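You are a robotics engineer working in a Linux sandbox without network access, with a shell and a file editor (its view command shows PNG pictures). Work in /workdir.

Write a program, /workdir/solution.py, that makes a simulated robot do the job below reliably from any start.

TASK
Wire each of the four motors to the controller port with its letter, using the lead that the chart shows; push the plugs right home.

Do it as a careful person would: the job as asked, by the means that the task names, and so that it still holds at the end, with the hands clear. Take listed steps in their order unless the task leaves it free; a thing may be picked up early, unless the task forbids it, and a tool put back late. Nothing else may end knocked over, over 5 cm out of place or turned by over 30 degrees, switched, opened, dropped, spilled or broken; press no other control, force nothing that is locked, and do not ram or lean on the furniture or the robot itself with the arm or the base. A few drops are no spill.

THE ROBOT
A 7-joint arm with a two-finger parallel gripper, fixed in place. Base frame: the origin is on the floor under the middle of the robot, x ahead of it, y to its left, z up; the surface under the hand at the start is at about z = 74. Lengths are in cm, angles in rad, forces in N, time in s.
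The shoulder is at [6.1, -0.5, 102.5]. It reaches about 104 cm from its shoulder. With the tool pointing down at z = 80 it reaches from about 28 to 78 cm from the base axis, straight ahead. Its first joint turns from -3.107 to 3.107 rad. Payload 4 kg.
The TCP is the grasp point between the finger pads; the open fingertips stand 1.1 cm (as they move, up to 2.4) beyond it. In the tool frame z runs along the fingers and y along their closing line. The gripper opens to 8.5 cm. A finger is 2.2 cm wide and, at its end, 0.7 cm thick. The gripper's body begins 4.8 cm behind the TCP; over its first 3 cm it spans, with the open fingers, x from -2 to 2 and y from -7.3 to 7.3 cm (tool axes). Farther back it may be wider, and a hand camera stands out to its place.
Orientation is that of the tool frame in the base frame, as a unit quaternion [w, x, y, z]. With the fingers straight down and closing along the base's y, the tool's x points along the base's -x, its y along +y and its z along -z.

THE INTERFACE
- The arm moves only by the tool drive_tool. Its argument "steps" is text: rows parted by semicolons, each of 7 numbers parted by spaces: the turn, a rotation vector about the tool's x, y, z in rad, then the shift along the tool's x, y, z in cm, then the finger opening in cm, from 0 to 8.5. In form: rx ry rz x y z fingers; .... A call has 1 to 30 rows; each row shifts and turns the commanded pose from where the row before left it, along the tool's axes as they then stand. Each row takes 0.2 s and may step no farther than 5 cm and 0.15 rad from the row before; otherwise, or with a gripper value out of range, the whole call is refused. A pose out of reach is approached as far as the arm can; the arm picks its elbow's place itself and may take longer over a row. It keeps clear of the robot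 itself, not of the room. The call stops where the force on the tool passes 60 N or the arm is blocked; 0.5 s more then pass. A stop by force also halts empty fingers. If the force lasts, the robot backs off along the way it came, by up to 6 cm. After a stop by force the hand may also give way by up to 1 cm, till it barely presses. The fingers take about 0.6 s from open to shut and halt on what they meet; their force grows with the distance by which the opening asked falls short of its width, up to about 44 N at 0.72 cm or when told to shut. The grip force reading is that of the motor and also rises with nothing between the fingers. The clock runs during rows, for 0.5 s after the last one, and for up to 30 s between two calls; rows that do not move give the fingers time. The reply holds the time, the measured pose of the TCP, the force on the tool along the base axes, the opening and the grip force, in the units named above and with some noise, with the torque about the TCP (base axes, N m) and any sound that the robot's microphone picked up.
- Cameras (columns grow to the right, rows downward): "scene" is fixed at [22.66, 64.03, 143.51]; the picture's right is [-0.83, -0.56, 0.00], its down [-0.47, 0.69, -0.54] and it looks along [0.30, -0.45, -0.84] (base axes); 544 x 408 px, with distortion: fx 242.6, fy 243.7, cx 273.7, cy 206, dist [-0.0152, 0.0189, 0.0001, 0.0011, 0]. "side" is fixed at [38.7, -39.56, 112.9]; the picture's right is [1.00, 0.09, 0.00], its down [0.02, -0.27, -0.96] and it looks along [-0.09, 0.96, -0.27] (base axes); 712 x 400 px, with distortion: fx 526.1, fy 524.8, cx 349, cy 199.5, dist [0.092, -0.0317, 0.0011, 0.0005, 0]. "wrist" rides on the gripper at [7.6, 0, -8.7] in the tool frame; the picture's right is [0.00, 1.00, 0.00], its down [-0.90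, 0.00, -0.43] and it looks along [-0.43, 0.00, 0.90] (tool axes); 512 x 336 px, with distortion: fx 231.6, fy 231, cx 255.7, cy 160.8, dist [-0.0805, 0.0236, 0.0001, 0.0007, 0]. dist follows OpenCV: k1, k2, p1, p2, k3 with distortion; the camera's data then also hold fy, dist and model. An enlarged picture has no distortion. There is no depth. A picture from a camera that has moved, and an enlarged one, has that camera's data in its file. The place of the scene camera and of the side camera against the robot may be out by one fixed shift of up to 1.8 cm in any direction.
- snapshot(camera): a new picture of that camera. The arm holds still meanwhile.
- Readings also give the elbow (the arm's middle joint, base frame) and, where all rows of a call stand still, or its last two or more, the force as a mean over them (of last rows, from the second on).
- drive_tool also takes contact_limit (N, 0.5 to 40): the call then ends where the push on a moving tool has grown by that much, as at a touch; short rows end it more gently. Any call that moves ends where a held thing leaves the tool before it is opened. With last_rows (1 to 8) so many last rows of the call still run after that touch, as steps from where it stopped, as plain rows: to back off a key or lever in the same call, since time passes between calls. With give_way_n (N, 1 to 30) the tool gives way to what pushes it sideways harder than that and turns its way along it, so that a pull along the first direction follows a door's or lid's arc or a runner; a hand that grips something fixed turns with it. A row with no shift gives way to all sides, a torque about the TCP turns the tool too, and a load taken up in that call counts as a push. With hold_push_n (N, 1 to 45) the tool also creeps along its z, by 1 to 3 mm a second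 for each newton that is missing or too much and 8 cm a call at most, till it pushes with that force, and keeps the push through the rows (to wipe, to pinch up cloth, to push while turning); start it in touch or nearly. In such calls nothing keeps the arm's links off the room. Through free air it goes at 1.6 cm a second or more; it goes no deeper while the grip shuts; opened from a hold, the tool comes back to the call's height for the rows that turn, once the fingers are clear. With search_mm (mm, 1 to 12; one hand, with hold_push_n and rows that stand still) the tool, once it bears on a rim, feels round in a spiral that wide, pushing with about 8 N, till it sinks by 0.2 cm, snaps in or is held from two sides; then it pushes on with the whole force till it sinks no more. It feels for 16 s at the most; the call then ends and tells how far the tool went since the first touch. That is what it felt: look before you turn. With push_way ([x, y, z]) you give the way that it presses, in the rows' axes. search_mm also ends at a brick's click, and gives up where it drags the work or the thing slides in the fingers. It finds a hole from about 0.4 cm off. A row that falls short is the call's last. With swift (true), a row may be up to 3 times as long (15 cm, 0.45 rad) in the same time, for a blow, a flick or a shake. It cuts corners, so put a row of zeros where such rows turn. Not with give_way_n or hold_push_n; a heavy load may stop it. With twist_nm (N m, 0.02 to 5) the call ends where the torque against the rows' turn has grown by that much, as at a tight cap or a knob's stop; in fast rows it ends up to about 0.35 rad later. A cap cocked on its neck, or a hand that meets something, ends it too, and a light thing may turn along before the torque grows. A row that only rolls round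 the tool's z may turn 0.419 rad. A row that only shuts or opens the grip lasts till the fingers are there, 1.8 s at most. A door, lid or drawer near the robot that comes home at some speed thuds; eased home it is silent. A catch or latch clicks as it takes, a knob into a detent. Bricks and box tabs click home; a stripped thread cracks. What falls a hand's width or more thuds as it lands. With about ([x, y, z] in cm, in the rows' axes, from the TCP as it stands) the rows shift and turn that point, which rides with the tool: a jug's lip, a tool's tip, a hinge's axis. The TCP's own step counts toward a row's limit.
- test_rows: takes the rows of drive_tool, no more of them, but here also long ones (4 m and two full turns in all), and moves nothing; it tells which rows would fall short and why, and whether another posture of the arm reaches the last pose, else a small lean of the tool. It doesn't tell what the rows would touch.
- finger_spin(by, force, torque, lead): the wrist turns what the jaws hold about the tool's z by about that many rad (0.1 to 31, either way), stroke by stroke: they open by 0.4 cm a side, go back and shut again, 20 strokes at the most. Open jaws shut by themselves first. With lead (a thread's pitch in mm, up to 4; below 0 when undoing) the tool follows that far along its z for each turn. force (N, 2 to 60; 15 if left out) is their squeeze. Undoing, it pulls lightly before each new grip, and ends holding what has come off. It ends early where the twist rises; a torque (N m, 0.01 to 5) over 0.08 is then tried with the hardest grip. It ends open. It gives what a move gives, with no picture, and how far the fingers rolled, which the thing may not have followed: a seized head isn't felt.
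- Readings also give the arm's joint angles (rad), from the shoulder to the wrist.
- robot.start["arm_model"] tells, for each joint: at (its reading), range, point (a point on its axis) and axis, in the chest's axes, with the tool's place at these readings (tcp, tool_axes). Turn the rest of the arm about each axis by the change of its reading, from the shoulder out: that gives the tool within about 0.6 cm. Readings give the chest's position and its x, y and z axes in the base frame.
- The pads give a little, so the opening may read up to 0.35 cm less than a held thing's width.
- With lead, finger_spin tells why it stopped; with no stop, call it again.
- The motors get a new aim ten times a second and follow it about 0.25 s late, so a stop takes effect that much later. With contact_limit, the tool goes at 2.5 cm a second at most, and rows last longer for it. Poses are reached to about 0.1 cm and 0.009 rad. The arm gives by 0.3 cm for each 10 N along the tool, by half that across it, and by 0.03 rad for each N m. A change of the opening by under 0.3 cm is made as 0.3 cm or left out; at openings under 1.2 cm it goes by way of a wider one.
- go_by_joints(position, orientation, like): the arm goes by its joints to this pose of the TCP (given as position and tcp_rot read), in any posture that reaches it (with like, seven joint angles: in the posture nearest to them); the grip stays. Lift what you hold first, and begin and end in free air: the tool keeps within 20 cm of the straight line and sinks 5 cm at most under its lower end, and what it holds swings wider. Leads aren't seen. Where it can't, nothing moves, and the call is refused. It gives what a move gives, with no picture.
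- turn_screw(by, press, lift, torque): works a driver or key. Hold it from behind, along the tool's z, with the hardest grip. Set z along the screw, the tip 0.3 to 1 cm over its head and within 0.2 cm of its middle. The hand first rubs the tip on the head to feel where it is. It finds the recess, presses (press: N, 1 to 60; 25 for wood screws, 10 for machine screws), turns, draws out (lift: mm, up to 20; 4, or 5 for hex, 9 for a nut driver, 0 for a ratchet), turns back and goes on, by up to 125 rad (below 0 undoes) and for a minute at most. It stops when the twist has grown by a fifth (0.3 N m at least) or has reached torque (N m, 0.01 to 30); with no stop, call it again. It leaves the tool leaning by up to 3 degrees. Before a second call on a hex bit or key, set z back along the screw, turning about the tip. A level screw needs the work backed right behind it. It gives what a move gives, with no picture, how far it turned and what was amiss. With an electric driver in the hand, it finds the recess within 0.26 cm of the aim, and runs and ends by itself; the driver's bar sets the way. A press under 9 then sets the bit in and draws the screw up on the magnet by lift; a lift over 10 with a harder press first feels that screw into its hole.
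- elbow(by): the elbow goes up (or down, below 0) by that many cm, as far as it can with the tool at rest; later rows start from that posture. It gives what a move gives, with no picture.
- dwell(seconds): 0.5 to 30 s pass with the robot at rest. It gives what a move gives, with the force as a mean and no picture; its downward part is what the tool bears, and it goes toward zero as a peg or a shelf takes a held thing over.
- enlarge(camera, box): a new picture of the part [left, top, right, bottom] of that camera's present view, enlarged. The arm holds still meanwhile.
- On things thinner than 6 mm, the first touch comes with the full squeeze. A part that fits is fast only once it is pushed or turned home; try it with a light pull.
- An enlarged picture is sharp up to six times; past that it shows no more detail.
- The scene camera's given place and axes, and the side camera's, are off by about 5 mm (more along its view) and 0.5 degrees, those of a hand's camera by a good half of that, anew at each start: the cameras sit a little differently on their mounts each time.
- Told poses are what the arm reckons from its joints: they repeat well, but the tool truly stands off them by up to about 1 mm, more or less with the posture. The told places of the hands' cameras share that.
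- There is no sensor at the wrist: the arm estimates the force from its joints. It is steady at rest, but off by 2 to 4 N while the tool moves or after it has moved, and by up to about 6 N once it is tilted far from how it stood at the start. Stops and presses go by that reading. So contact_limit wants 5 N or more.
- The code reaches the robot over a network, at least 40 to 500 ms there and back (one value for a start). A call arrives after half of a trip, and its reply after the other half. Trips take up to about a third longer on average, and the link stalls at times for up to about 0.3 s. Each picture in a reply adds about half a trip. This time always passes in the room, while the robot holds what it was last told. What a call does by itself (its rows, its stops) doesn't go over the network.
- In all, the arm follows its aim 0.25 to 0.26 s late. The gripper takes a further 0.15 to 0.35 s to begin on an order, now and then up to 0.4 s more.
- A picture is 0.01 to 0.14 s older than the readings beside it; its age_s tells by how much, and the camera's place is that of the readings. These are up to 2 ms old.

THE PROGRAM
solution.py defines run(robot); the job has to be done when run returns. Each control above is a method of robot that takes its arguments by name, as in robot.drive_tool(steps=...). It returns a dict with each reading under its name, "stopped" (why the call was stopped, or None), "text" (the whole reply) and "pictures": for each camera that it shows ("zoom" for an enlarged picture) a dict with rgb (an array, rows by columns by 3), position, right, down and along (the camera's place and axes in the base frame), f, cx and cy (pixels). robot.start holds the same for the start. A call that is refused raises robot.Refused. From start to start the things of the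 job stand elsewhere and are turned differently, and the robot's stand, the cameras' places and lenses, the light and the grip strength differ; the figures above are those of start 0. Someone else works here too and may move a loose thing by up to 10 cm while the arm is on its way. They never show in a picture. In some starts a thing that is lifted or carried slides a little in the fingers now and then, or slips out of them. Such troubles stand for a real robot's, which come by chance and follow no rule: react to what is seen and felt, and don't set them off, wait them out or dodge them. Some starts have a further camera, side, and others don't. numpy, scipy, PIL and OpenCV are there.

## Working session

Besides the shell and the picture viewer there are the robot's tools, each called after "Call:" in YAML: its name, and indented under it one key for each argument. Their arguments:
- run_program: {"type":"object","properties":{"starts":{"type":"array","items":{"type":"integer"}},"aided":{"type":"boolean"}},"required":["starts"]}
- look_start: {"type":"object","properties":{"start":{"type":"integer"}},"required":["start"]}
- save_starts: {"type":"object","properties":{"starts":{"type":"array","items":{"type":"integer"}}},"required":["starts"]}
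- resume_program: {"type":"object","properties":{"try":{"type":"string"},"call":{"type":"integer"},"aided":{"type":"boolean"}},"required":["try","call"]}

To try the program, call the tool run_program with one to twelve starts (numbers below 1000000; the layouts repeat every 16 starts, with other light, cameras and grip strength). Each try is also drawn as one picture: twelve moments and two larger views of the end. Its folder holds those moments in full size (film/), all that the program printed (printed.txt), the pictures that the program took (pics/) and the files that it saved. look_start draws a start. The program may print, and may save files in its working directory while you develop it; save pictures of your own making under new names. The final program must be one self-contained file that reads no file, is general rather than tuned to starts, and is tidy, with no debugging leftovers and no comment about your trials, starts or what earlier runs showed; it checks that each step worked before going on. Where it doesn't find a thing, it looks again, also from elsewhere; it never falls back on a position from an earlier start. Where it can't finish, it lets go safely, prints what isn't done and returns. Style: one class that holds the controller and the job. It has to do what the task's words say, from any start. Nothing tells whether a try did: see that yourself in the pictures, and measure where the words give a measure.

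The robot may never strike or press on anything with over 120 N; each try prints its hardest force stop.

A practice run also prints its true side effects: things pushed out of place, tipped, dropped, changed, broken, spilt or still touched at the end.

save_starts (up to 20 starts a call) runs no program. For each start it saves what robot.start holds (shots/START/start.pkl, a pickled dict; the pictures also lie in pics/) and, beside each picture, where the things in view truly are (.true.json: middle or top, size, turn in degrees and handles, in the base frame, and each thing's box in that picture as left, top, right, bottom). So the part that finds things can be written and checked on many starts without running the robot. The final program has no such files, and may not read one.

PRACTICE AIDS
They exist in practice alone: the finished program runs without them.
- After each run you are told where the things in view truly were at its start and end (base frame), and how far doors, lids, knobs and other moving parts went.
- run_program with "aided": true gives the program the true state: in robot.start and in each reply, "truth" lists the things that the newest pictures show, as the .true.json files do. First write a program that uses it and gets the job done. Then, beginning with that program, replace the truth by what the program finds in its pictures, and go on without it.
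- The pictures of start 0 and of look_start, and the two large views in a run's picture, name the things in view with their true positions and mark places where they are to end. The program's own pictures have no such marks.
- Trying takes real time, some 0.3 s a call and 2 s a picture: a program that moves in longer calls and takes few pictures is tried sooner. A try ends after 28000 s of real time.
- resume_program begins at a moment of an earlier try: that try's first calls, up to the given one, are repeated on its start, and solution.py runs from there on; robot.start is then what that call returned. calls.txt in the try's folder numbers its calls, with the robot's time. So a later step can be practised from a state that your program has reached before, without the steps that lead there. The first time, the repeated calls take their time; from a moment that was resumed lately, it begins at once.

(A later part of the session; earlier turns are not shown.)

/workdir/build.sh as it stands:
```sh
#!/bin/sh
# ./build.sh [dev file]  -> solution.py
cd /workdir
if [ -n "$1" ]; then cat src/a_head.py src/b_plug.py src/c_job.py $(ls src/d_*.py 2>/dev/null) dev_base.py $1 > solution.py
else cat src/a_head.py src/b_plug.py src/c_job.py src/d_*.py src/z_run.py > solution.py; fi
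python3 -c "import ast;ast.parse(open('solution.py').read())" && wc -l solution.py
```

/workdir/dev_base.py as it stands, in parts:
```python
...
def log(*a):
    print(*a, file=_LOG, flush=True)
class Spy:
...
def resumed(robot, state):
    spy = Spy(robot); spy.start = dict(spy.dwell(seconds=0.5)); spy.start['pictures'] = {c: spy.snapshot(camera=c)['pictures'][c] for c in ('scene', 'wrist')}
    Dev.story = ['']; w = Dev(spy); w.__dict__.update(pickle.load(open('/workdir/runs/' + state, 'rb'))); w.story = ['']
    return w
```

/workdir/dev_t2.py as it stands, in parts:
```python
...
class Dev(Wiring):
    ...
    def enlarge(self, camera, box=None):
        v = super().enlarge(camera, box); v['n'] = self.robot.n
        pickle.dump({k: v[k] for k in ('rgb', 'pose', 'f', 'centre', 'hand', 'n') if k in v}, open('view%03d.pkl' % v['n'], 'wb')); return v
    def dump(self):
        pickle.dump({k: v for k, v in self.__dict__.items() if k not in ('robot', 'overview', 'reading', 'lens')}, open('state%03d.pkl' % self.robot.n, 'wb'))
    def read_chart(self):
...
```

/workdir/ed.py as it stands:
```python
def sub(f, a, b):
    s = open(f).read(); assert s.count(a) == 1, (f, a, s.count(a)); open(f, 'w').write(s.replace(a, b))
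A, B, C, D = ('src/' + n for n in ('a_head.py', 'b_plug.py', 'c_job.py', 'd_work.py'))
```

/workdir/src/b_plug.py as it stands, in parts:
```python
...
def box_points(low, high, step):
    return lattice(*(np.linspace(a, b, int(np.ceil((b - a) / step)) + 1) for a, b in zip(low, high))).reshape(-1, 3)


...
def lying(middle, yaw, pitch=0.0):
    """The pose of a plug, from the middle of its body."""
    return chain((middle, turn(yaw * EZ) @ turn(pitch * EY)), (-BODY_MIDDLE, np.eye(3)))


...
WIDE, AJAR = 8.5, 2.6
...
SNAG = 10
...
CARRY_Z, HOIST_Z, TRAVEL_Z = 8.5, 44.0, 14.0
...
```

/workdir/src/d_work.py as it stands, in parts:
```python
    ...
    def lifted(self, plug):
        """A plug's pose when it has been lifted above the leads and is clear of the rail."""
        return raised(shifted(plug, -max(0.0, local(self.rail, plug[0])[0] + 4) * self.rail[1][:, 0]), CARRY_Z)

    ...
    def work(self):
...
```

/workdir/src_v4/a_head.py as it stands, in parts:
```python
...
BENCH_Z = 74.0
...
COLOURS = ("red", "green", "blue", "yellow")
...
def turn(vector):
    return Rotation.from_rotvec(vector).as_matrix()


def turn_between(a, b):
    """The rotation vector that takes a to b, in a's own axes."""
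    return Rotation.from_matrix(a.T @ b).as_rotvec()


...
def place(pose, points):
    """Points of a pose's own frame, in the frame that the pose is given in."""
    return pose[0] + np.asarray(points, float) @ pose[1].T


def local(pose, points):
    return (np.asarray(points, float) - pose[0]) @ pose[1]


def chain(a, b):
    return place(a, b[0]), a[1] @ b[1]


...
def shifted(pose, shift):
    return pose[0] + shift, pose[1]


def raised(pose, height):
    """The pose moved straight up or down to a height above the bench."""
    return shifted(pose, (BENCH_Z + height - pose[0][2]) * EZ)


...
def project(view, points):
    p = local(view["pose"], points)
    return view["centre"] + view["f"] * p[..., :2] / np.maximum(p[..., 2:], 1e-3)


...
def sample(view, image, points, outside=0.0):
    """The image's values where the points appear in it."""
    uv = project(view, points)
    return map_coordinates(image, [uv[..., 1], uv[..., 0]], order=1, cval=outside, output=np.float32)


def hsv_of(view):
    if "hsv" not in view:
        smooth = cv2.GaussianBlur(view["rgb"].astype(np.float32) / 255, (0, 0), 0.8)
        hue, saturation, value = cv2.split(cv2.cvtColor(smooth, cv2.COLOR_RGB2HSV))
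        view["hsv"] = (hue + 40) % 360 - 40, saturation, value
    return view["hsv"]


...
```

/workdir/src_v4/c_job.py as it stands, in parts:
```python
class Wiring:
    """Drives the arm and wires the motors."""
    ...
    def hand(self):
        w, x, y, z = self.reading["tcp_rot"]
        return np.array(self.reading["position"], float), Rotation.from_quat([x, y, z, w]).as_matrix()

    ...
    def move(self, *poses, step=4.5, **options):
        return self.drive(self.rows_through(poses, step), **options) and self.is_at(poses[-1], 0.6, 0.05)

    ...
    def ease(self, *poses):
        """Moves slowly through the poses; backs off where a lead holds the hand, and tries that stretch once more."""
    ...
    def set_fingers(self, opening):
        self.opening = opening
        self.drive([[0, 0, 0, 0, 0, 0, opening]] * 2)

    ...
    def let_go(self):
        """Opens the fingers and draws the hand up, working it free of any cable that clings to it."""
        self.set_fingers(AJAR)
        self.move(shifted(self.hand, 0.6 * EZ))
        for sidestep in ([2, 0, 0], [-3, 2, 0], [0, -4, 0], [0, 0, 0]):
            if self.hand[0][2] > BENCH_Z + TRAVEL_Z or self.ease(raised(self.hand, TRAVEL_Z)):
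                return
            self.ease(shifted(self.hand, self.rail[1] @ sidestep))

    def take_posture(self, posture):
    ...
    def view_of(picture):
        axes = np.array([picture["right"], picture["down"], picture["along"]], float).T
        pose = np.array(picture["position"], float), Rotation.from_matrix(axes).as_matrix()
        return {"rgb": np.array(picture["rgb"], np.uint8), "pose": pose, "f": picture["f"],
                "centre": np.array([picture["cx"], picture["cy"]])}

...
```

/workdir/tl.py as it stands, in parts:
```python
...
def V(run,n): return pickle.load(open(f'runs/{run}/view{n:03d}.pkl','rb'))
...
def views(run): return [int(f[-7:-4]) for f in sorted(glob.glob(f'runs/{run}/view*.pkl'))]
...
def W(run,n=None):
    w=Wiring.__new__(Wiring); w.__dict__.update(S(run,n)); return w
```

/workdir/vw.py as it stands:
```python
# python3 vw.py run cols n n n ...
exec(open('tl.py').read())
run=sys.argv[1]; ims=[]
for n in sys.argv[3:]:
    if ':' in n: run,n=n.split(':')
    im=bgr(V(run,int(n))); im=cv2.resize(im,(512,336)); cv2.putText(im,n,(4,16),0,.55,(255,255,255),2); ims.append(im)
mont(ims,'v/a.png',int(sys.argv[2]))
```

```bash
cd /workdir && head -3 runs/027_start13/calls.txt; grep -n "679.9 s\|684.0 s" runs/027_start13/calls.txt; ls runs/027_start13/state* | head -5 | tr '\n' ' '
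cat > dev_e4.py <<'E'
exec(open('/workdir/dev_t2.py').read().split('def run(robot)')[0])
def shot(w, name):
    ims = []
    for cam in ('scene', 'side'):
        if cam in w.cams:
            v = w.view_of(w.cams[cam]); u = project(v, w.hand[0]); h = 16 * v['f'] / np.linalg.norm(v['pose'][0] - w.hand[0])
            H, W_ = v['rgb'].shape[:2]; box = np.clip([u[0] - h, u[1] - .7 * h, u[0] + h, u[1] + .7 * h], 0, [W_, H, W_, H])
            ims.append(cv2.resize(np.array(w.robot.enlarge(camera=cam, box=[int(b) for b in box])['pictures']['zoom']['rgb']), (512, 360)))
    ims.append(cv2.resize(np.array(w.robot.snapshot(camera='wrist')['pictures']['wrist']['rgb']), (512, 360)))
    cv2.imwrite(name + '.png', np.hstack(ims)[..., ::-1])
def run(robot):
    w = resumed(robot, '027_start13/state069.pkl'); w.opening = AJAR
    w.cams = {'scene': w.robot.start['pictures']['scene']}
    try: w.cams['side'] = w.robot.snapshot(camera='side')['pictures']['side']
    except Exception: pass
    shot(w, 'hook')
E
./build.sh dev_e4.py
```

```text
1 1.1 s drive_tool
2 2.9 s dwell
3 3.3 s enlarge
361:361 679.9 s drive_tool
363:363 684.0 s drive_tool
runs/027_start13/state042.pkl runs/027_start13/state061.pkl runs/027_start13/state069.pkl runs/027_start13/state093.pkl runs/027_start13/state113.pkl 1393 solution.py
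```

Call:
resume_program:
  try: "027_start13"
  call: 361
  aided: true

```text
start 13: the program ran to its end; ended at 685 s after 7 calls; force stops 0; side effects: mw red lead is still touched; picture: runs/028_start13/film.png
truly, at the start (base frame, cm): blue lead middle [14.1, 45.3, 74.4]; blue plug middle [12.0, 56.6, 74.6], turned -15.0 degrees; blue plug middle [22.1, 52.9, 74.6], turned -17.0 degrees; red lead middle [21.3, 38.3, 74.4]; red plug middle [28.1, 46.7, 74.6], turned -70.0 degrees; red plug middle [32.9, 37.2, 74.6], turned -70.0 degrees; green lead middle [37.2, 29.5, 74.3]; green plug middle [38.6, 40.8, 74.6], turned -36.0 degrees; green plug middle [47.5, 34.3, 74.6], turned -36.0 degrees; yellow lead middle [53.6, 11.2, 74.3]; yellow plug middle [52.1, 22.5, 74.6], turned -21.0 degrees; yellow plug middle [62.3, 18.5, 74.6], turned -21.0 degrees
truly, at the end (base frame, cm): blue lead middle [45.4, 27.2, 76.6]; blue plug middle [43.1, 41.3, 78.0], turned -45.0 degrees; blue plug middle [58.8, 25.6, 78.0], turned -46.0 degrees; red lead middle [24.8, 46.2, 80.4]; red plug middle [29.7, 54.6, 78.1], turned -49.0 degrees; red plug middle [36.8, 47.6, 78.0], turned -46.0 degrees; green lead middle [18.0, 49.2, 75.4]; green plug middle [24.2, 60.3, 78.0], turned -45.0 degrees; green plug middle [29.6, 45.3, 74.6], turned -80.0 degrees; yellow lead middle [42.9, 27.8, 75.9]; yellow plug middle [46.2, 38.2, 78.0], turned -45.0 degrees; yellow plug middle [53.2, 31.2, 78.0], turned -45.0 degrees
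```

View /workdir/runs/028_start13/hook.png

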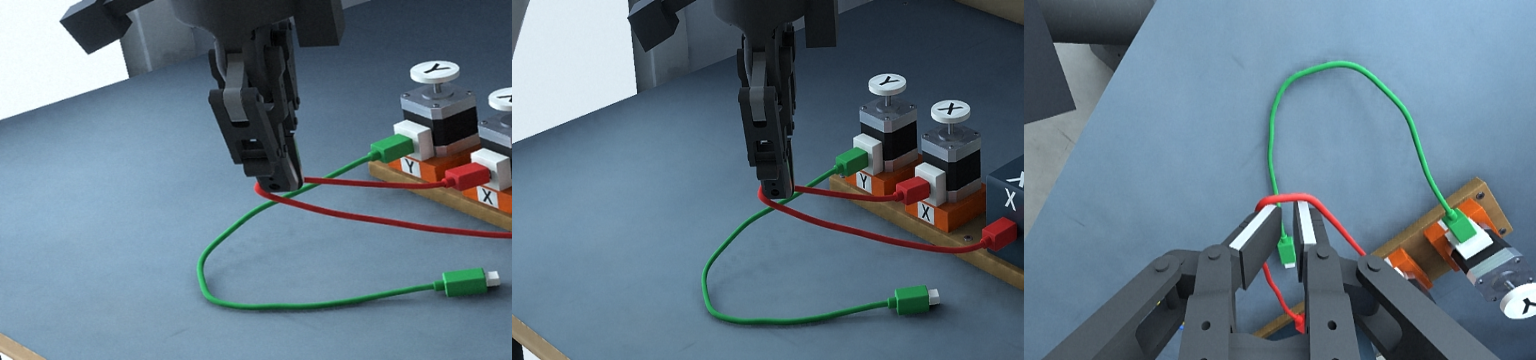

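```bash
cd /workdir && cat > dev_e4.py <<'E'
exec(open('/workdir/dev_t2.py').read().split('def run(robot)')[0])
def red(w):
    t = w.robot.snapshot(camera='scene')['truth']; t = t['things'] if isinstance(t, dict) else t
    return [(local(w.rail, o['centre']).round(1).tolist(), o.get('foot_top_z')) for o in t if o['name'] == 'red lead']
def run(robot):
    w = resumed(robot, '027_start13/state069.pkl'); w.opening = AJAR; X = w.rail[1][:, 0]
    def say(tag): print(tag, local(w.rail, w.hand[0]), np.array(w.reading['force']) @ w.rail[1], red(w))
    say('start')
    for k in range(3):
        w.move(shifted(w.hand, 2 * X), step=1.5, contact_limit=10); say('fwd')
    w.move(raised(w.hand, 14), step=1.5, contact_limit=10); say('up')
    w.set_fingers(1.3); say('narrow')
    w.set_fingers(6); say('wide')
    w.move(raised(w.hand, 24), step=1.5, contact_limit=10); say('up')
E
./build.sh dev_e4.py
```

```text
1391 solution.py
```

Call:
resume_program:
  try: "027_start13"
  call: 361
  aided: true

```text
start 13: the program ran to its end; ended at 703 s after 18 calls; force stops 0; side effects: none; picture: runs/029_start13/film.png
truly, at the start (base frame, cm): blue lead middle [14.1, 45.3, 74.4]; blue plug middle [12.0, 56.6, 74.6], turned -15.0 degrees; blue plug middle [22.1, 52.9, 74.6], turned -17.0 degrees; red lead middle [21.3, 38.3, 74.4]; red plug middle [28.1, 46.7, 74.6], turned -70.0 degrees; red plug middle [32.9, 37.2, 74.6], turned -70.0 degrees; green lead middle [37.2, 29.5, 74.3]; green plug middle [38.6, 40.8, 74.6], turned -36.0 degrees; green plug middle [47.5, 34.3, 74.6], turned -36.0 degrees; yellow lead middle [53.6, 11.2, 74.3]; yellow plug middle [52.1, 22.5, 74.6], turned -21.0 degrees; yellow plug middle [62.3, 18.5, 74.6], turned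 -21.0 degrees
truly, at the end (base frame, cm): blue lead middle [45.4, 27.2, 76.6]; blue plug middle [43.1, 41.3, 78.0], turned -45.0 degrees; blue plug middle [58.8, 25.6, 78.0], turned -46.0 degrees; red lead middle [25.4, 45.2, 76.5]; red plug middle [29.7, 54.6, 78.1], turned -49.0 degrees; red plug middle [36.8, 47.6, 78.0], turned -46.0 degrees; green lead middle [18.0, 49.2, 75.4]; green plug middle [24.2, 60.3, 78.0], turned -45.0 degrees; green plug middle [29.6, 45.3, 74.6], turned -80.0 degrees; yellow lead middle [42.9, 27.8, 75.9]; yellow plug middle [46.2, 38.2, 78.0], turned -45.0 degrees; yellow plug middle [53.2, 31.2, 78.0], turned -45.0 degrees; wiring chart middle [63.9, 58.7, 87.3], turned -52.0 degrees
start [-15.93  16.8   10.47] [ 7.36 -0.4  -0.7 ] [([-10.7, 14.4, 6.4], None)]
fwd [-14.24  16.96  10.54] [0.63 0.78 0.8 ] [([-10.7, 13.9, 6.1], None)]
fwd [-12.27  16.93  10.58] [-0.43  0.99  0.9 ] [([-11.0, 13.2, 2.5], None)]
fwd [-10.23  16.98  10.57] [-0.43  1.84 -0.1 ] [([-11.0, 13.2, 2.5], None)]
up [-10.24  17.    14.06] [ 0.56  1.27 -1.1 ] [([-11.0, 13.2, 2.5], None)]
narrow [-10.26  17.01  14.01] [ 0.49  1.2  -1.2 ] [([-11.0, 13.2, 2.5], None)]
wide [-10.26  17.01  14.01] [ 0.35  1.2  -1.2 ] [([-11.0, 13.2, 2.5], None)]
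up [-10.3   17.03  24.06] [ 0.99  0.99 -0.9 ] [([-11.0, 13.2, 2.5], None)]
```

```bash
cd /workdir && python3 - <<'E'
from ed import *
sub(C, """        for sidestep in ([2, 0, 0], [-3, 2, 0], [0, -4, 0], [0, 0, 0]):
            if self.hand[0][2] > BENCH_Z + TRAVEL_Z or self.ease(raised(self.hand, TRAVEL_Z)):
                return
            self.ease(shifted(self.hand, self.rail[1] @ sidestep))
""", """        for ahead, aside in ((5, 0), (3, 3), (-3, -3), (4, -3), (0, 0)):
            if self.hand[0][2] > BENCH_Z + TRAVEL_Z - 0.3:
                return
            if not self.move(raised(self.hand, TRAVEL_Z), step=1.5, contact_limit=SNAG) and self.rail:
                room = max(0.0, -5 - local(self.rail, self.hand[0])[0])
                self.ease(shifted(self.hand, self.rail[1] @ [min(ahead, room), aside, -0.5]))
""")
E
cat > dev_t3.py <<'E'
exec(open('/workdir/dev_t2.py').read().split('def run(robot)')[0])
ROUNDS = 34
class Dropper(Dev):
    def carry(self, held, way):
        flight = len(way) > 3
        if self.drops[flight] and self.rng.random() < (0.9 if flight else 0.4):
            self.drops[flight] -= 1
            k = int(self.rng.integers(1, 6)) if flight else 0; poses = [self.lifted(chain(self.hand, held)), *way]
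            a, b = poses[k], poses[k + 1]; s = self.rng.random()
            Wiring.carry(self, held, way[:k] + [(a[0] + s * (b[0] - a[0]), a[1] @ turn(s * turn_between(a[1], b[1])))])
            log('  DROP at', local(self.rail, self.hand[0])); self.story[-1] += '(DROP)'; self.set_fingers(2.0); self.set_fingers(0.0); return False
        return super().carry(held, way)
    def survey(self):
        out = super().survey(); t = self.robot.truth or []; t = t['things'] if isinstance(t, dict) else t
        odd = [(o['name'][0], local(self.rail, o['centre']).round(1).tolist(), o.get('tilt')) for o in t if 'plug' in o['name'] and 74.65 < o['centre'][2] < 77.8]
        if odd: log('  odd', odd)
        return out
def run(robot):
    Dev.story = ['']
    w = Dropper(Spy(robot)); w.rng = np.random.default_rng(int(robot.start['position'][0] * 1000 + robot.start['pictures']['scene']['rgb'][5, 5, 0])); w.drops = [3, 1]
    try: w.work(); w.enlarge('wrist')
    except Exception: log(traceback.format_exc()); print('CRASH')
    print(' '.join(w.story)); log('STORY', ' '.join(w.story))
E
sed -i "s/if k not in ('robot', 'overview', 'reading', 'lens')/if k not in ('robot', 'overview', 'reading', 'lens', 'rng')/" dev_t2.py
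./build.sh dev_t3.py
```

```text
1402 solution.py
```

Call:
run_program:
  starts: [2,9,15,6]
  aided: true

```text
start 2: the program ran to its end; ended at 640 s after 387 calls; force stops 0; side effects: none; picture: runs/030_start2/film.png
truly, at the start (base frame, cm): blue lead middle [29.8, 40.5, 74.4]; blue plug middle [35.2, 50.9, 74.6], turned -57.0 degrees; blue plug middle [41.6, 40.0, 74.6], turned -63.0 degrees; red lead middle [39.2, 33.4, 74.3]; red plug middle [37.5, 44.9, 74.6], turned -20.0 degrees; red plug middle [47.9, 40.6, 74.6], turned -22.0 degrees; green lead middle [47.5, 18.8, 74.4]; green plug middle [49.4, 30.0, 74.6], turned -39.0 degrees; green plug middle [58.0, 23.1, 74.6], turned -39.0 degrees; yellow lead middle [54.0, 18.7, 74.3]; yellow plug middle [57.1, 29.7, 74.6], turned -45.0 degrees; yellow plug middle [64.9, 21.9, 74.6], turned -45.0 degrees
truly, at the end (base frame, cm): blue lead middle [55.7, 24.0, 76.3]; blue plug middle [53.7, 37.8, 78.0], turned -44.0 degrees; blue plug middle [69.4, 22.0, 78.0], turned -45.0 degrees; red lead middle [37.1, 40.7, 76.0]; red plug middle [40.4, 51.0, 78.0], turned -45.0 degrees; red plug middle [47.5, 44.0, 78.0], turned -45.0 degrees; green lead middle [36.7, 42.8, 76.7]; green plug middle [34.8, 56.7, 78.0], turned -44.0 degrees; green plug middle [50.6, 40.9, 78.0], turned -45.0 degrees; yellow lead middle [55.4, 23.5, 76.2]; yellow plug middle [56.8, 34.7, 78.0], turned -45.0 degrees; yellow plug middle [63.8, 27.7, 78.0], turned -44.0 degrees; wiring chart middle [66.1, 54.6, 87.3], turned -47.0 degrees
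P b>v b>~(notake)(tug)! b>v r2+ r1+ g0+ g3~+ y5+ y6+ b4^(DROP)(lost)! b4^+ b7+ I

start 9: the program ran to its end; ended at 847 s after 477 calls; force stops 0; side effects: none; picture: runs/030_start9/film.png
truly, at the start (base frame, cm): blue lead middle [13.1, 33.3, 74.2]; blue plug middle [16.7, 44.1, 74.6], turned -47.0 degrees; blue plug middle [24.2, 36.0, 74.6], turned -47.0 degrees; red lead middle [27.4, 33.5, 74.3]; red plug middle [31.4, 44.1, 74.6], turned -49.0 degrees; red plug middle [38.5, 35.8, 74.6], turned -49.0 degrees; green lead middle [43.7, 19.7, 74.3]; green plug middle [48.9, 30.9, 74.6], turned -66.0 degrees; green plug middle [53.3, 20.8, 74.6], turned -66.0 degrees; yellow lead middle [37.1, 5.8, 74.0]; yellow plug middle [42.9, 15.5, 74.6], turned -60.0 degrees; yellow plug middle [48.4, 6.0, 74.6], turned -60.0 degrees
truly, at the end (base frame, cm): blue lead middle [52.0, 20.6, 76.6]; blue plug middle [50.2, 34.3, 78.0], turned -45.0 degrees; blue plug middle [65.9, 18.5, 78.0], turned -45.0 degrees; red lead middle [33.6, 37.2, 75.9]; red plug middle [36.9, 47.5, 78.0], turned -45.0 degrees; red plug middle [43.9, 40.5, 78.0], turned -45.0 degrees; green lead middle [36.2, 38.8, 77.0]; green plug middle [31.3, 53.2, 78.0], turned -44.0 degrees; green plug middle [47.0, 37.4, 78.0], turned -44.0 degrees; yellow lead middle [48.2, 25.6, 76.7]; yellow plug middle [53.2, 31.2, 78.0], turned -47.0 degrees; yellow plug middle [60.2, 24.2, 78.0], turned -46.0 degrees; wiring chart middle [61.3, 58.6, 87.3], turned -31.0 degrees
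P b>v b>~v r2(DROP)(lost)! g0(DROP)(lost)! y6+ y5(DROP)(lost)! y5+ r1+ r2~+ g3+ g0(noplan)(tug)! g0(unseen)! g0(unseen)(tug)! g0+ b4^(DROP)(lost)! b4^+ b7+ I

start 15: the program ran to its end; ended at 736 s after 461 calls; force stops 0; side effects: none; picture: runs/030_start15/film.png
truly, at the start (base frame, cm): blue lead middle [22.6, 43.1, 74.4]; blue plug middle [23.7, 54.3, 74.6], turned -34.0 degrees; blue plug middle [32.8, 48.2, 74.6], turned -34.0 degrees; red lead middle [29.3, 39.7, 74.3]; red plug middle [27.7, 50.9, 74.6], turned -21.0 degrees; red plug middle [37.9, 47.0, 74.6], turned -21.0 degrees; green lead middle [43.0, 29.2, 74.3]; green plug middle [42.3, 40.5, 74.6], turned -25.0 degrees; green plug middle [52.2, 35.8, 74.6], turned -25.0 degrees; yellow lead middle [56.7, 14.0, 74.3]; yellow plug middle [61.5, 24.3, 74.6], turned -54.0 degrees; yellow plug middle [67.9, 15.4, 74.6], turned -54.0 degrees
truly, at the end (base frame, cm): blue lead middle [48.5, 31.1, 76.3]; blue plug middle [46.6, 44.9, 78.0], turned -44.0 degrees; blue plug middle [62.3, 29.1, 78.0], turned -45.0 degrees; red lead middle [30.0, 47.8, 76.0]; red plug middle [33.4, 58.1, 78.0], turned -45.0 degrees; red plug middle [40.4, 51.1, 77.9], turned -45.0 degrees; green lead middle [29.6, 49.9, 76.7]; green plug middle [27.7, 63.8, 78.0], turned -44.0 degrees; green plug middle [43.5, 48.0, 78.0], turned -45.0 degrees; yellow lead middle [48.2, 30.6, 76.1]; yellow plug middle [49.7, 41.8, 77.9], turned -45.0 degrees; yellow plug middle [56.7, 34.8, 78.0], turned -45.0 degrees; wiring chart middle [58.0, 70.7, 87.3], turned -36.0 degrees
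P b>v b>~(notake)(tug)! r2(DROP)(lost)! b>(DROP)(lost)! g0(DROP)(lost)! y5+ y6+ r1+ r2~+ g0(noplan)(tug)! g0+ g3+ b4^(DROP)(lost)! b4^-(slip)+ b7+ I

start 6: the program ran to its end; ended at 617 s after 365 calls; force stops 0; side effects: none; picture: runs/030_start6/film.png
truly, at the start (base frame, cm): blue lead middle [41.4, 26.8, 74.3]; blue plug middle [50.9, 33.1, 74.6], turned -85.0 degrees; blue plug middle [51.8, 22.1, 74.6], turned -85.0 degrees; red lead middle [35.0, 11.3, 74.3]; red plug middle [44.1, 18.1, 74.6], turned -83.0 degrees; red plug middle [45.6, 7.2, 74.6], turned -83.0 degrees; green lead middle [37.1, -9.3, 74.3]; green plug middle [46.4, -3.0, 74.6], turned -83.0 degrees; green plug middle [47.7, -13.9, 74.6], turned -83.0 degrees; yellow lead middle [29.8, -21.3, 74.3]; yellow plug middle [39.6, -15.7, 74.6], turned -90.0 degrees; yellow plug middle [39.7, -26.7, 74.6], turned -90.0 degrees; wiring chart middle [84.2, 1.3, 87.3], turned -87.0 degrees
truly, at the end (base frame, cm): blue lead middle [46.4, -12.3, 76.2]; blue plug middle [54.7, -1.2, 78.0], turned -90.0 degrees; blue plug middle [54.7, -23.5, 78.0], turned -90.0 degrees; red lead middle [45.0, 12.6, 76.0]; red plug middle [54.7, 17.5, 78.0], turned -90.0 degrees; red plug middle [54.7, 7.6, 78.0], turned -90.0 degrees; green lead middle [46.4, 14.5, 76.2]; green plug middle [54.7, 25.5, 78.0], turned -89.0 degrees; green plug middle [54.7, 3.2, 78.0], turned -90.0 degrees; yellow lead middle [45.8, -12.6, 76.2]; yellow plug middle [54.7, -5.6, 78.0], turned -90.0 degrees; yellow plug middle [54.7, -15.5, 78.0], turned -90.0 degrees; wiring chart middle [84.2, 1.3, 87.3], turned -87.0 degrees
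P r2+ r1(DROP)(lost)! g0(DROP)(lost)! r1~(DROP)(lost)! r1+ g0+ g3+ y5+ y6+ b4^-+ b7+ I
```

```bash
cd /workdir && grep -h "odd\|DROP at" runs/030_start*/log.txt | cut -c1-150 | uniq | head -40; grep -v "held\|socket\|test\|costs" runs/030_start9/log.txt | sed -n '/TUG green/,/blue 4/p' | cut -c1-170 | head -40
```

```text
  odd [('b', [-12.1, 15.9, 0.8], 80)]
  DROP at [-6.5   5.92 10.72]
  DROP at [-14.44  31.3    9.  ]
  DROP at [-7.55  6.13 10.68]
  odd [('g', [-4.1, 10.2, 0.7], 87)]
  DROP at [-14.31  40.41  45.58]
  odd [('b', [-10.9, 14.9, 0.9], 85)]
  odd [('g', [-9.4, -5.8, 0.9], 81)]
  DROP at [-13.87  35.58  45.85]
  odd [('b', [-19.3, 40.3, 0.7], 86)]
  DROP at [-9.88 16.64 10.67]
  DROP at [-8.27 10.12 10.64]
  DROP at [-6.59 16.68 10.97]
  DROP at [-7.28  6.87 10.39]
  DROP at [-6.23  4.08 10.59]
  DROP at [-17.88  -6.21  10.73]
  DROP at [-14.1   44.21  32.06]
  #305 TUG green [-4.   4.8  0.6] rpy [  0.    0.  -29.8]
  #312 cable 44 True [-13.7    4.68   2.47] 0.32
  #319 tug ends at [-20.3    2.4   14.08]
  -> FAILED
  #325 seen g[[-11,7,-15]] b[[-13,44,8],[-13,33,0]]
CONVEY #325 t=546.6 green 0 [-10.8   6.8   0.6] rpy [  0.    0.  -14.8]
  lean 0.25 way 0
  #328 measured None None
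  -> FAILED
  #334 seen g[[-11,7,-7]] b[[-13,44,8],[-13,33,0]]
CONVEY #334 t=557.1 green 0 [-11.    6.8   0.6] rpy [ 0.   0.  -7.3]
  lean 0.25 way 0
  #337 measured None None
  #337 TUG green [-11.    6.8   0.6] rpy [ 0.   0.  -7.3]
  #344 cable 69 True [-16.57   5.     2.54] 0.32
  #351 tug ends at [-22.3    1.23  14.03]
  -> FAILED
  #354 seen g[[-17,3,8]] b[[-13,44,8],[-13,33,0]]
CONVEY #354 t=590.4 green 0 [-16.6   3.4   0.6] rpy [0.  0.  7.7]
  lean 0.25 way 0
  #363 measured [-16.63   3.38   0.61] rpy [0.  0.  9.2] [0. 0.]
   #376 drive 635.6 [30.49, 52.21, 80.2] [-2.6, -1.0, -1.4] 1.61 [ 0.7   0.96 -0.86  1.59 -2.05 -0.89 -1.2 ] ['heard: snap', "stopped in row 27: contact
  #375 push 27 from [-1.27  0.03  0.  ] [0.3 0.1 0.1] to [ 0.2   0.01 -0.06] SNAP
  gap 0.01
  -> OK
  #383 seen b[[-13,44,8],[-13,33,0]]
CONVEY #383 t=644.5 blue 4 [-13.4  43.8   0.6] rpy [0.  0.  7.7]
```

```bash
cd /workdir && python3 -c "
exec(open('tl.py').read()); print([n for n in views('030_start9') if 300<n<345])"; grep -h "(unseen)\|measured None" runs/02[1-6]*/log.txt | grep -v STORY | wc -l; python3 vw.py 030_start9 3 328 337 021_start12:233
```

```text
[304, 305, 308, 321, 322, 324, 325, 328, 330, 331, 333, 334, 337, 340]
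1
```

View /workdir/v/a.png

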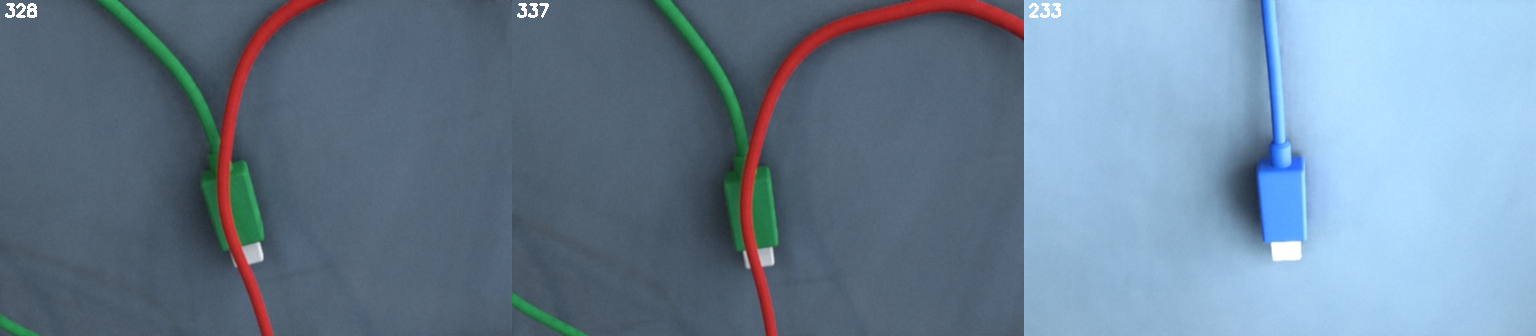

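```bash
cd /workdir && cat > t_c.py <<'E'
exec(open('tl.py').read())
import re
def stats(v,pts):
    h,s,val=hsv_of(v); return np.array([np.median(sample(v,a,pts)) for a in (h,s,val)])
for run in sorted(set(f.split('/')[1] for f in glob.glob('runs/02[1256]_*/log.txt')+glob.glob('runs/030_*/log.txt'))):
    w=W(run); vs=views(run); res={c:[] for c in COLOURS}; bench=[]
    for l in open(f'runs/{run}/log.txt'):
        if l.startswith('CONVEY'): col=l.split()[3]; n0=int(l.split()[1][1:])
        m=re.match(r'  #(\d+) measured \[(.*?)\] rpy \[(.*?)\]',l)
        if m:
            p=chain(w.rail,lying(np.array(m[2].split(),float),np.radians(float(m[3].split()[2]))))
            for k in vs:
                if n0<k<=int(m[1]):
                    v=V(run,k); res[col].append(stats(v,place(p,box_points([-2.2,-.5,.6],[-.4,.5,.6],.2))))
                    bench.append(stats(v,place(p,box_points([-2.2,2,-.6],[-.4,2.5,-.6],.2))))
    b=np.array(bench); o=run[2:]+' bench h%d-%d s%.2f-%.2f v%.2f-%.2f'%(*np.percentile(b[:,0],(3,97)),*np.percentile(b[:,1],(0,100)),b[:,2].min(),b[:,2].max())
    for c in COLOURS:
        a=np.array(res[c]); o+=' | %s %d..%d s%.2f'%(c[0],a[:,0].min(),a[:,0].max(),a[:,1].min())
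    print(o)
v=V('021_start12',233); h,s,val=hsv_of(v); print([ (a[200,258].round(2),a[200,330].round(2),a[200,225].round(2)) for a in (h,s,val)], v['rgb'][200,258], v['rgb'][200,330])
E
python3 t_c.py
```

```text
1_start0 bench h208-216 s0.16-0.29 v0.41-0.62 | r -1..0 s0.73 | g 141..144 s0.67 | b 221..222 s0.75 | y 48..49 s0.83
1_start12 bench h203-209 s0.29-0.33 v0.58-0.96 | r -1..0 s0.73 | g 145..147 s0.71 | b 214..219 s0.67 | y 55..56 s0.78
1_start3 bench h204-211 s0.22-0.29 v0.54-0.83 | r -1..0 s0.72 | g 144..146 s0.69 | b 213..219 s0.62 | y 55..57 s0.63
1_start7 bench h203-211 s0.26-0.35 v0.46-0.72 | r -2..-1 s0.73 | g 145..146 s0.70 | b 219..221 s0.79 | y 53..53 s0.79
2_start0 bench h208-219 s0.20-0.28 v0.46-0.61 | r -2..0 s0.66 | g 138..144 s0.61 | b 220..223 s0.69 | y 48..49 s0.83
2_start3 bench h204-211 s0.22-0.28 v0.56-0.89 | r -2..0 s0.71 | g 143..146 s0.67 | b 213..220 s0.58 | y 54..57 s0.63
5_start1 bench h203-214 s0.23-0.36 v0.38-0.46 | r -5..-1 s0.65 | g 141..148 s0.66 | b 220..221 s0.74 | y 50..51 s0.76
5_start2 bench h208-214 s0.29-0.36 v0.43-0.80 | r -3..-1 s0.70 | g 140..149 s0.57 | b 218..223 s0.67 | y 52..53 s0.77
5_start4 bench h205-210 s0.24-0.30 v0.59-0.91 | r -2..0 s0.72 | g 143..146 s0.65 | b 214..221 s0.66 | y 53..60 s0.47
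5_start5 bench h203-211 s0.25-0.35 v0.38-0.80 | r -3..-1 s0.70 | g 142..147 s0.62 | b 218..221 s0.76 | y 53..56 s0.75
5_start6 bench h205-213 s0.25-0.32 v0.57-0.75 | r -2..0 s0.70 | g 143..148 s0.65 | b 219..222 s0.70 | y 53..54 s0.71
5_start8 bench h205-211 s0.30-0.41 v0.47-0.67 | r -6..-3 s0.70 | g 146..150 s0.71 | b 219..220 s0.79 | y 58..59 s0.68
6_start10 bench h209-214 s0.23-0.33 v0.52-0.71 | r -3..0 s0.73 | g 143..147 s0.64 | b 219..221 s0.75 | y 52..53 s0.78
6_start11 bench h204-210 s0.30-0.37 v0.43-0.59 | r -4..-1 s0.70 | g 144..149 s0.63 | b 220..222 s0.71 | y 53..54 s0.77
6_start13 bench h204-209 s0.29-0.37 v0.54-0.84 | r -4..-1 s0.72 | g 146..150 s0.70 | b 215..221 s0.72 | y 55..56 s0.77
6_start14 bench h203-211 s0.21-0.29 v0.52-0.90 | r -2..0 s0.71 | g 143..146 s0.68 | b 214..220 s0.61 | y 54..56 s0.66
6_start15 bench h205-214 s0.18-0.27 v0.44-0.70 | r -3..0 s0.70 | g 140..145 s0.65 | b 220..221 s0.69 | y 49..51 s0.82
6_start9 bench h208-214 s0.24-0.32 v0.34-0.61 | r -3..-1 s0.73 | g 139..147 s0.59 | b 220..223 s0.69 | y 49..50 s0.69
0_start15 bench h141-214 s0.17-0.67 v0.19-0.61 | r -3..0 s0.69 | g 139..145 s0.65 | b 219..221 s0.72 | y 49..50 s0.81
0_start2 bench h130-213 s0.30-0.73 v0.38-0.79 | r -3..-1 s0.72 | g 140..148 s0.59 | b 217..223 s0.69 | y 52..53 s0.76
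0_start6 bench h205-223 s0.21-0.63 v0.26-0.75 | r -3..0 s0.70 | g 143..148 s0.63 | b 218..222 s0.70 | y 53..55 s0.70
0_start9 bench h207-214 s0.23-0.34 v0.37-0.63 | r -4..-1 s0.72 | g 141..147 s0.66 | b 220..223 s0.69 | y 49..50 s0.67
[(np.float32(212.23), np.float32(208.47), np.float32(213.42)), (np.float32(0.66), np.float32(0.32), np.float32(0.39)), (np.float32(1.0), np.float32(0.99), np.float32(0.3))] [ 87 165 255] [172 215 254]
```

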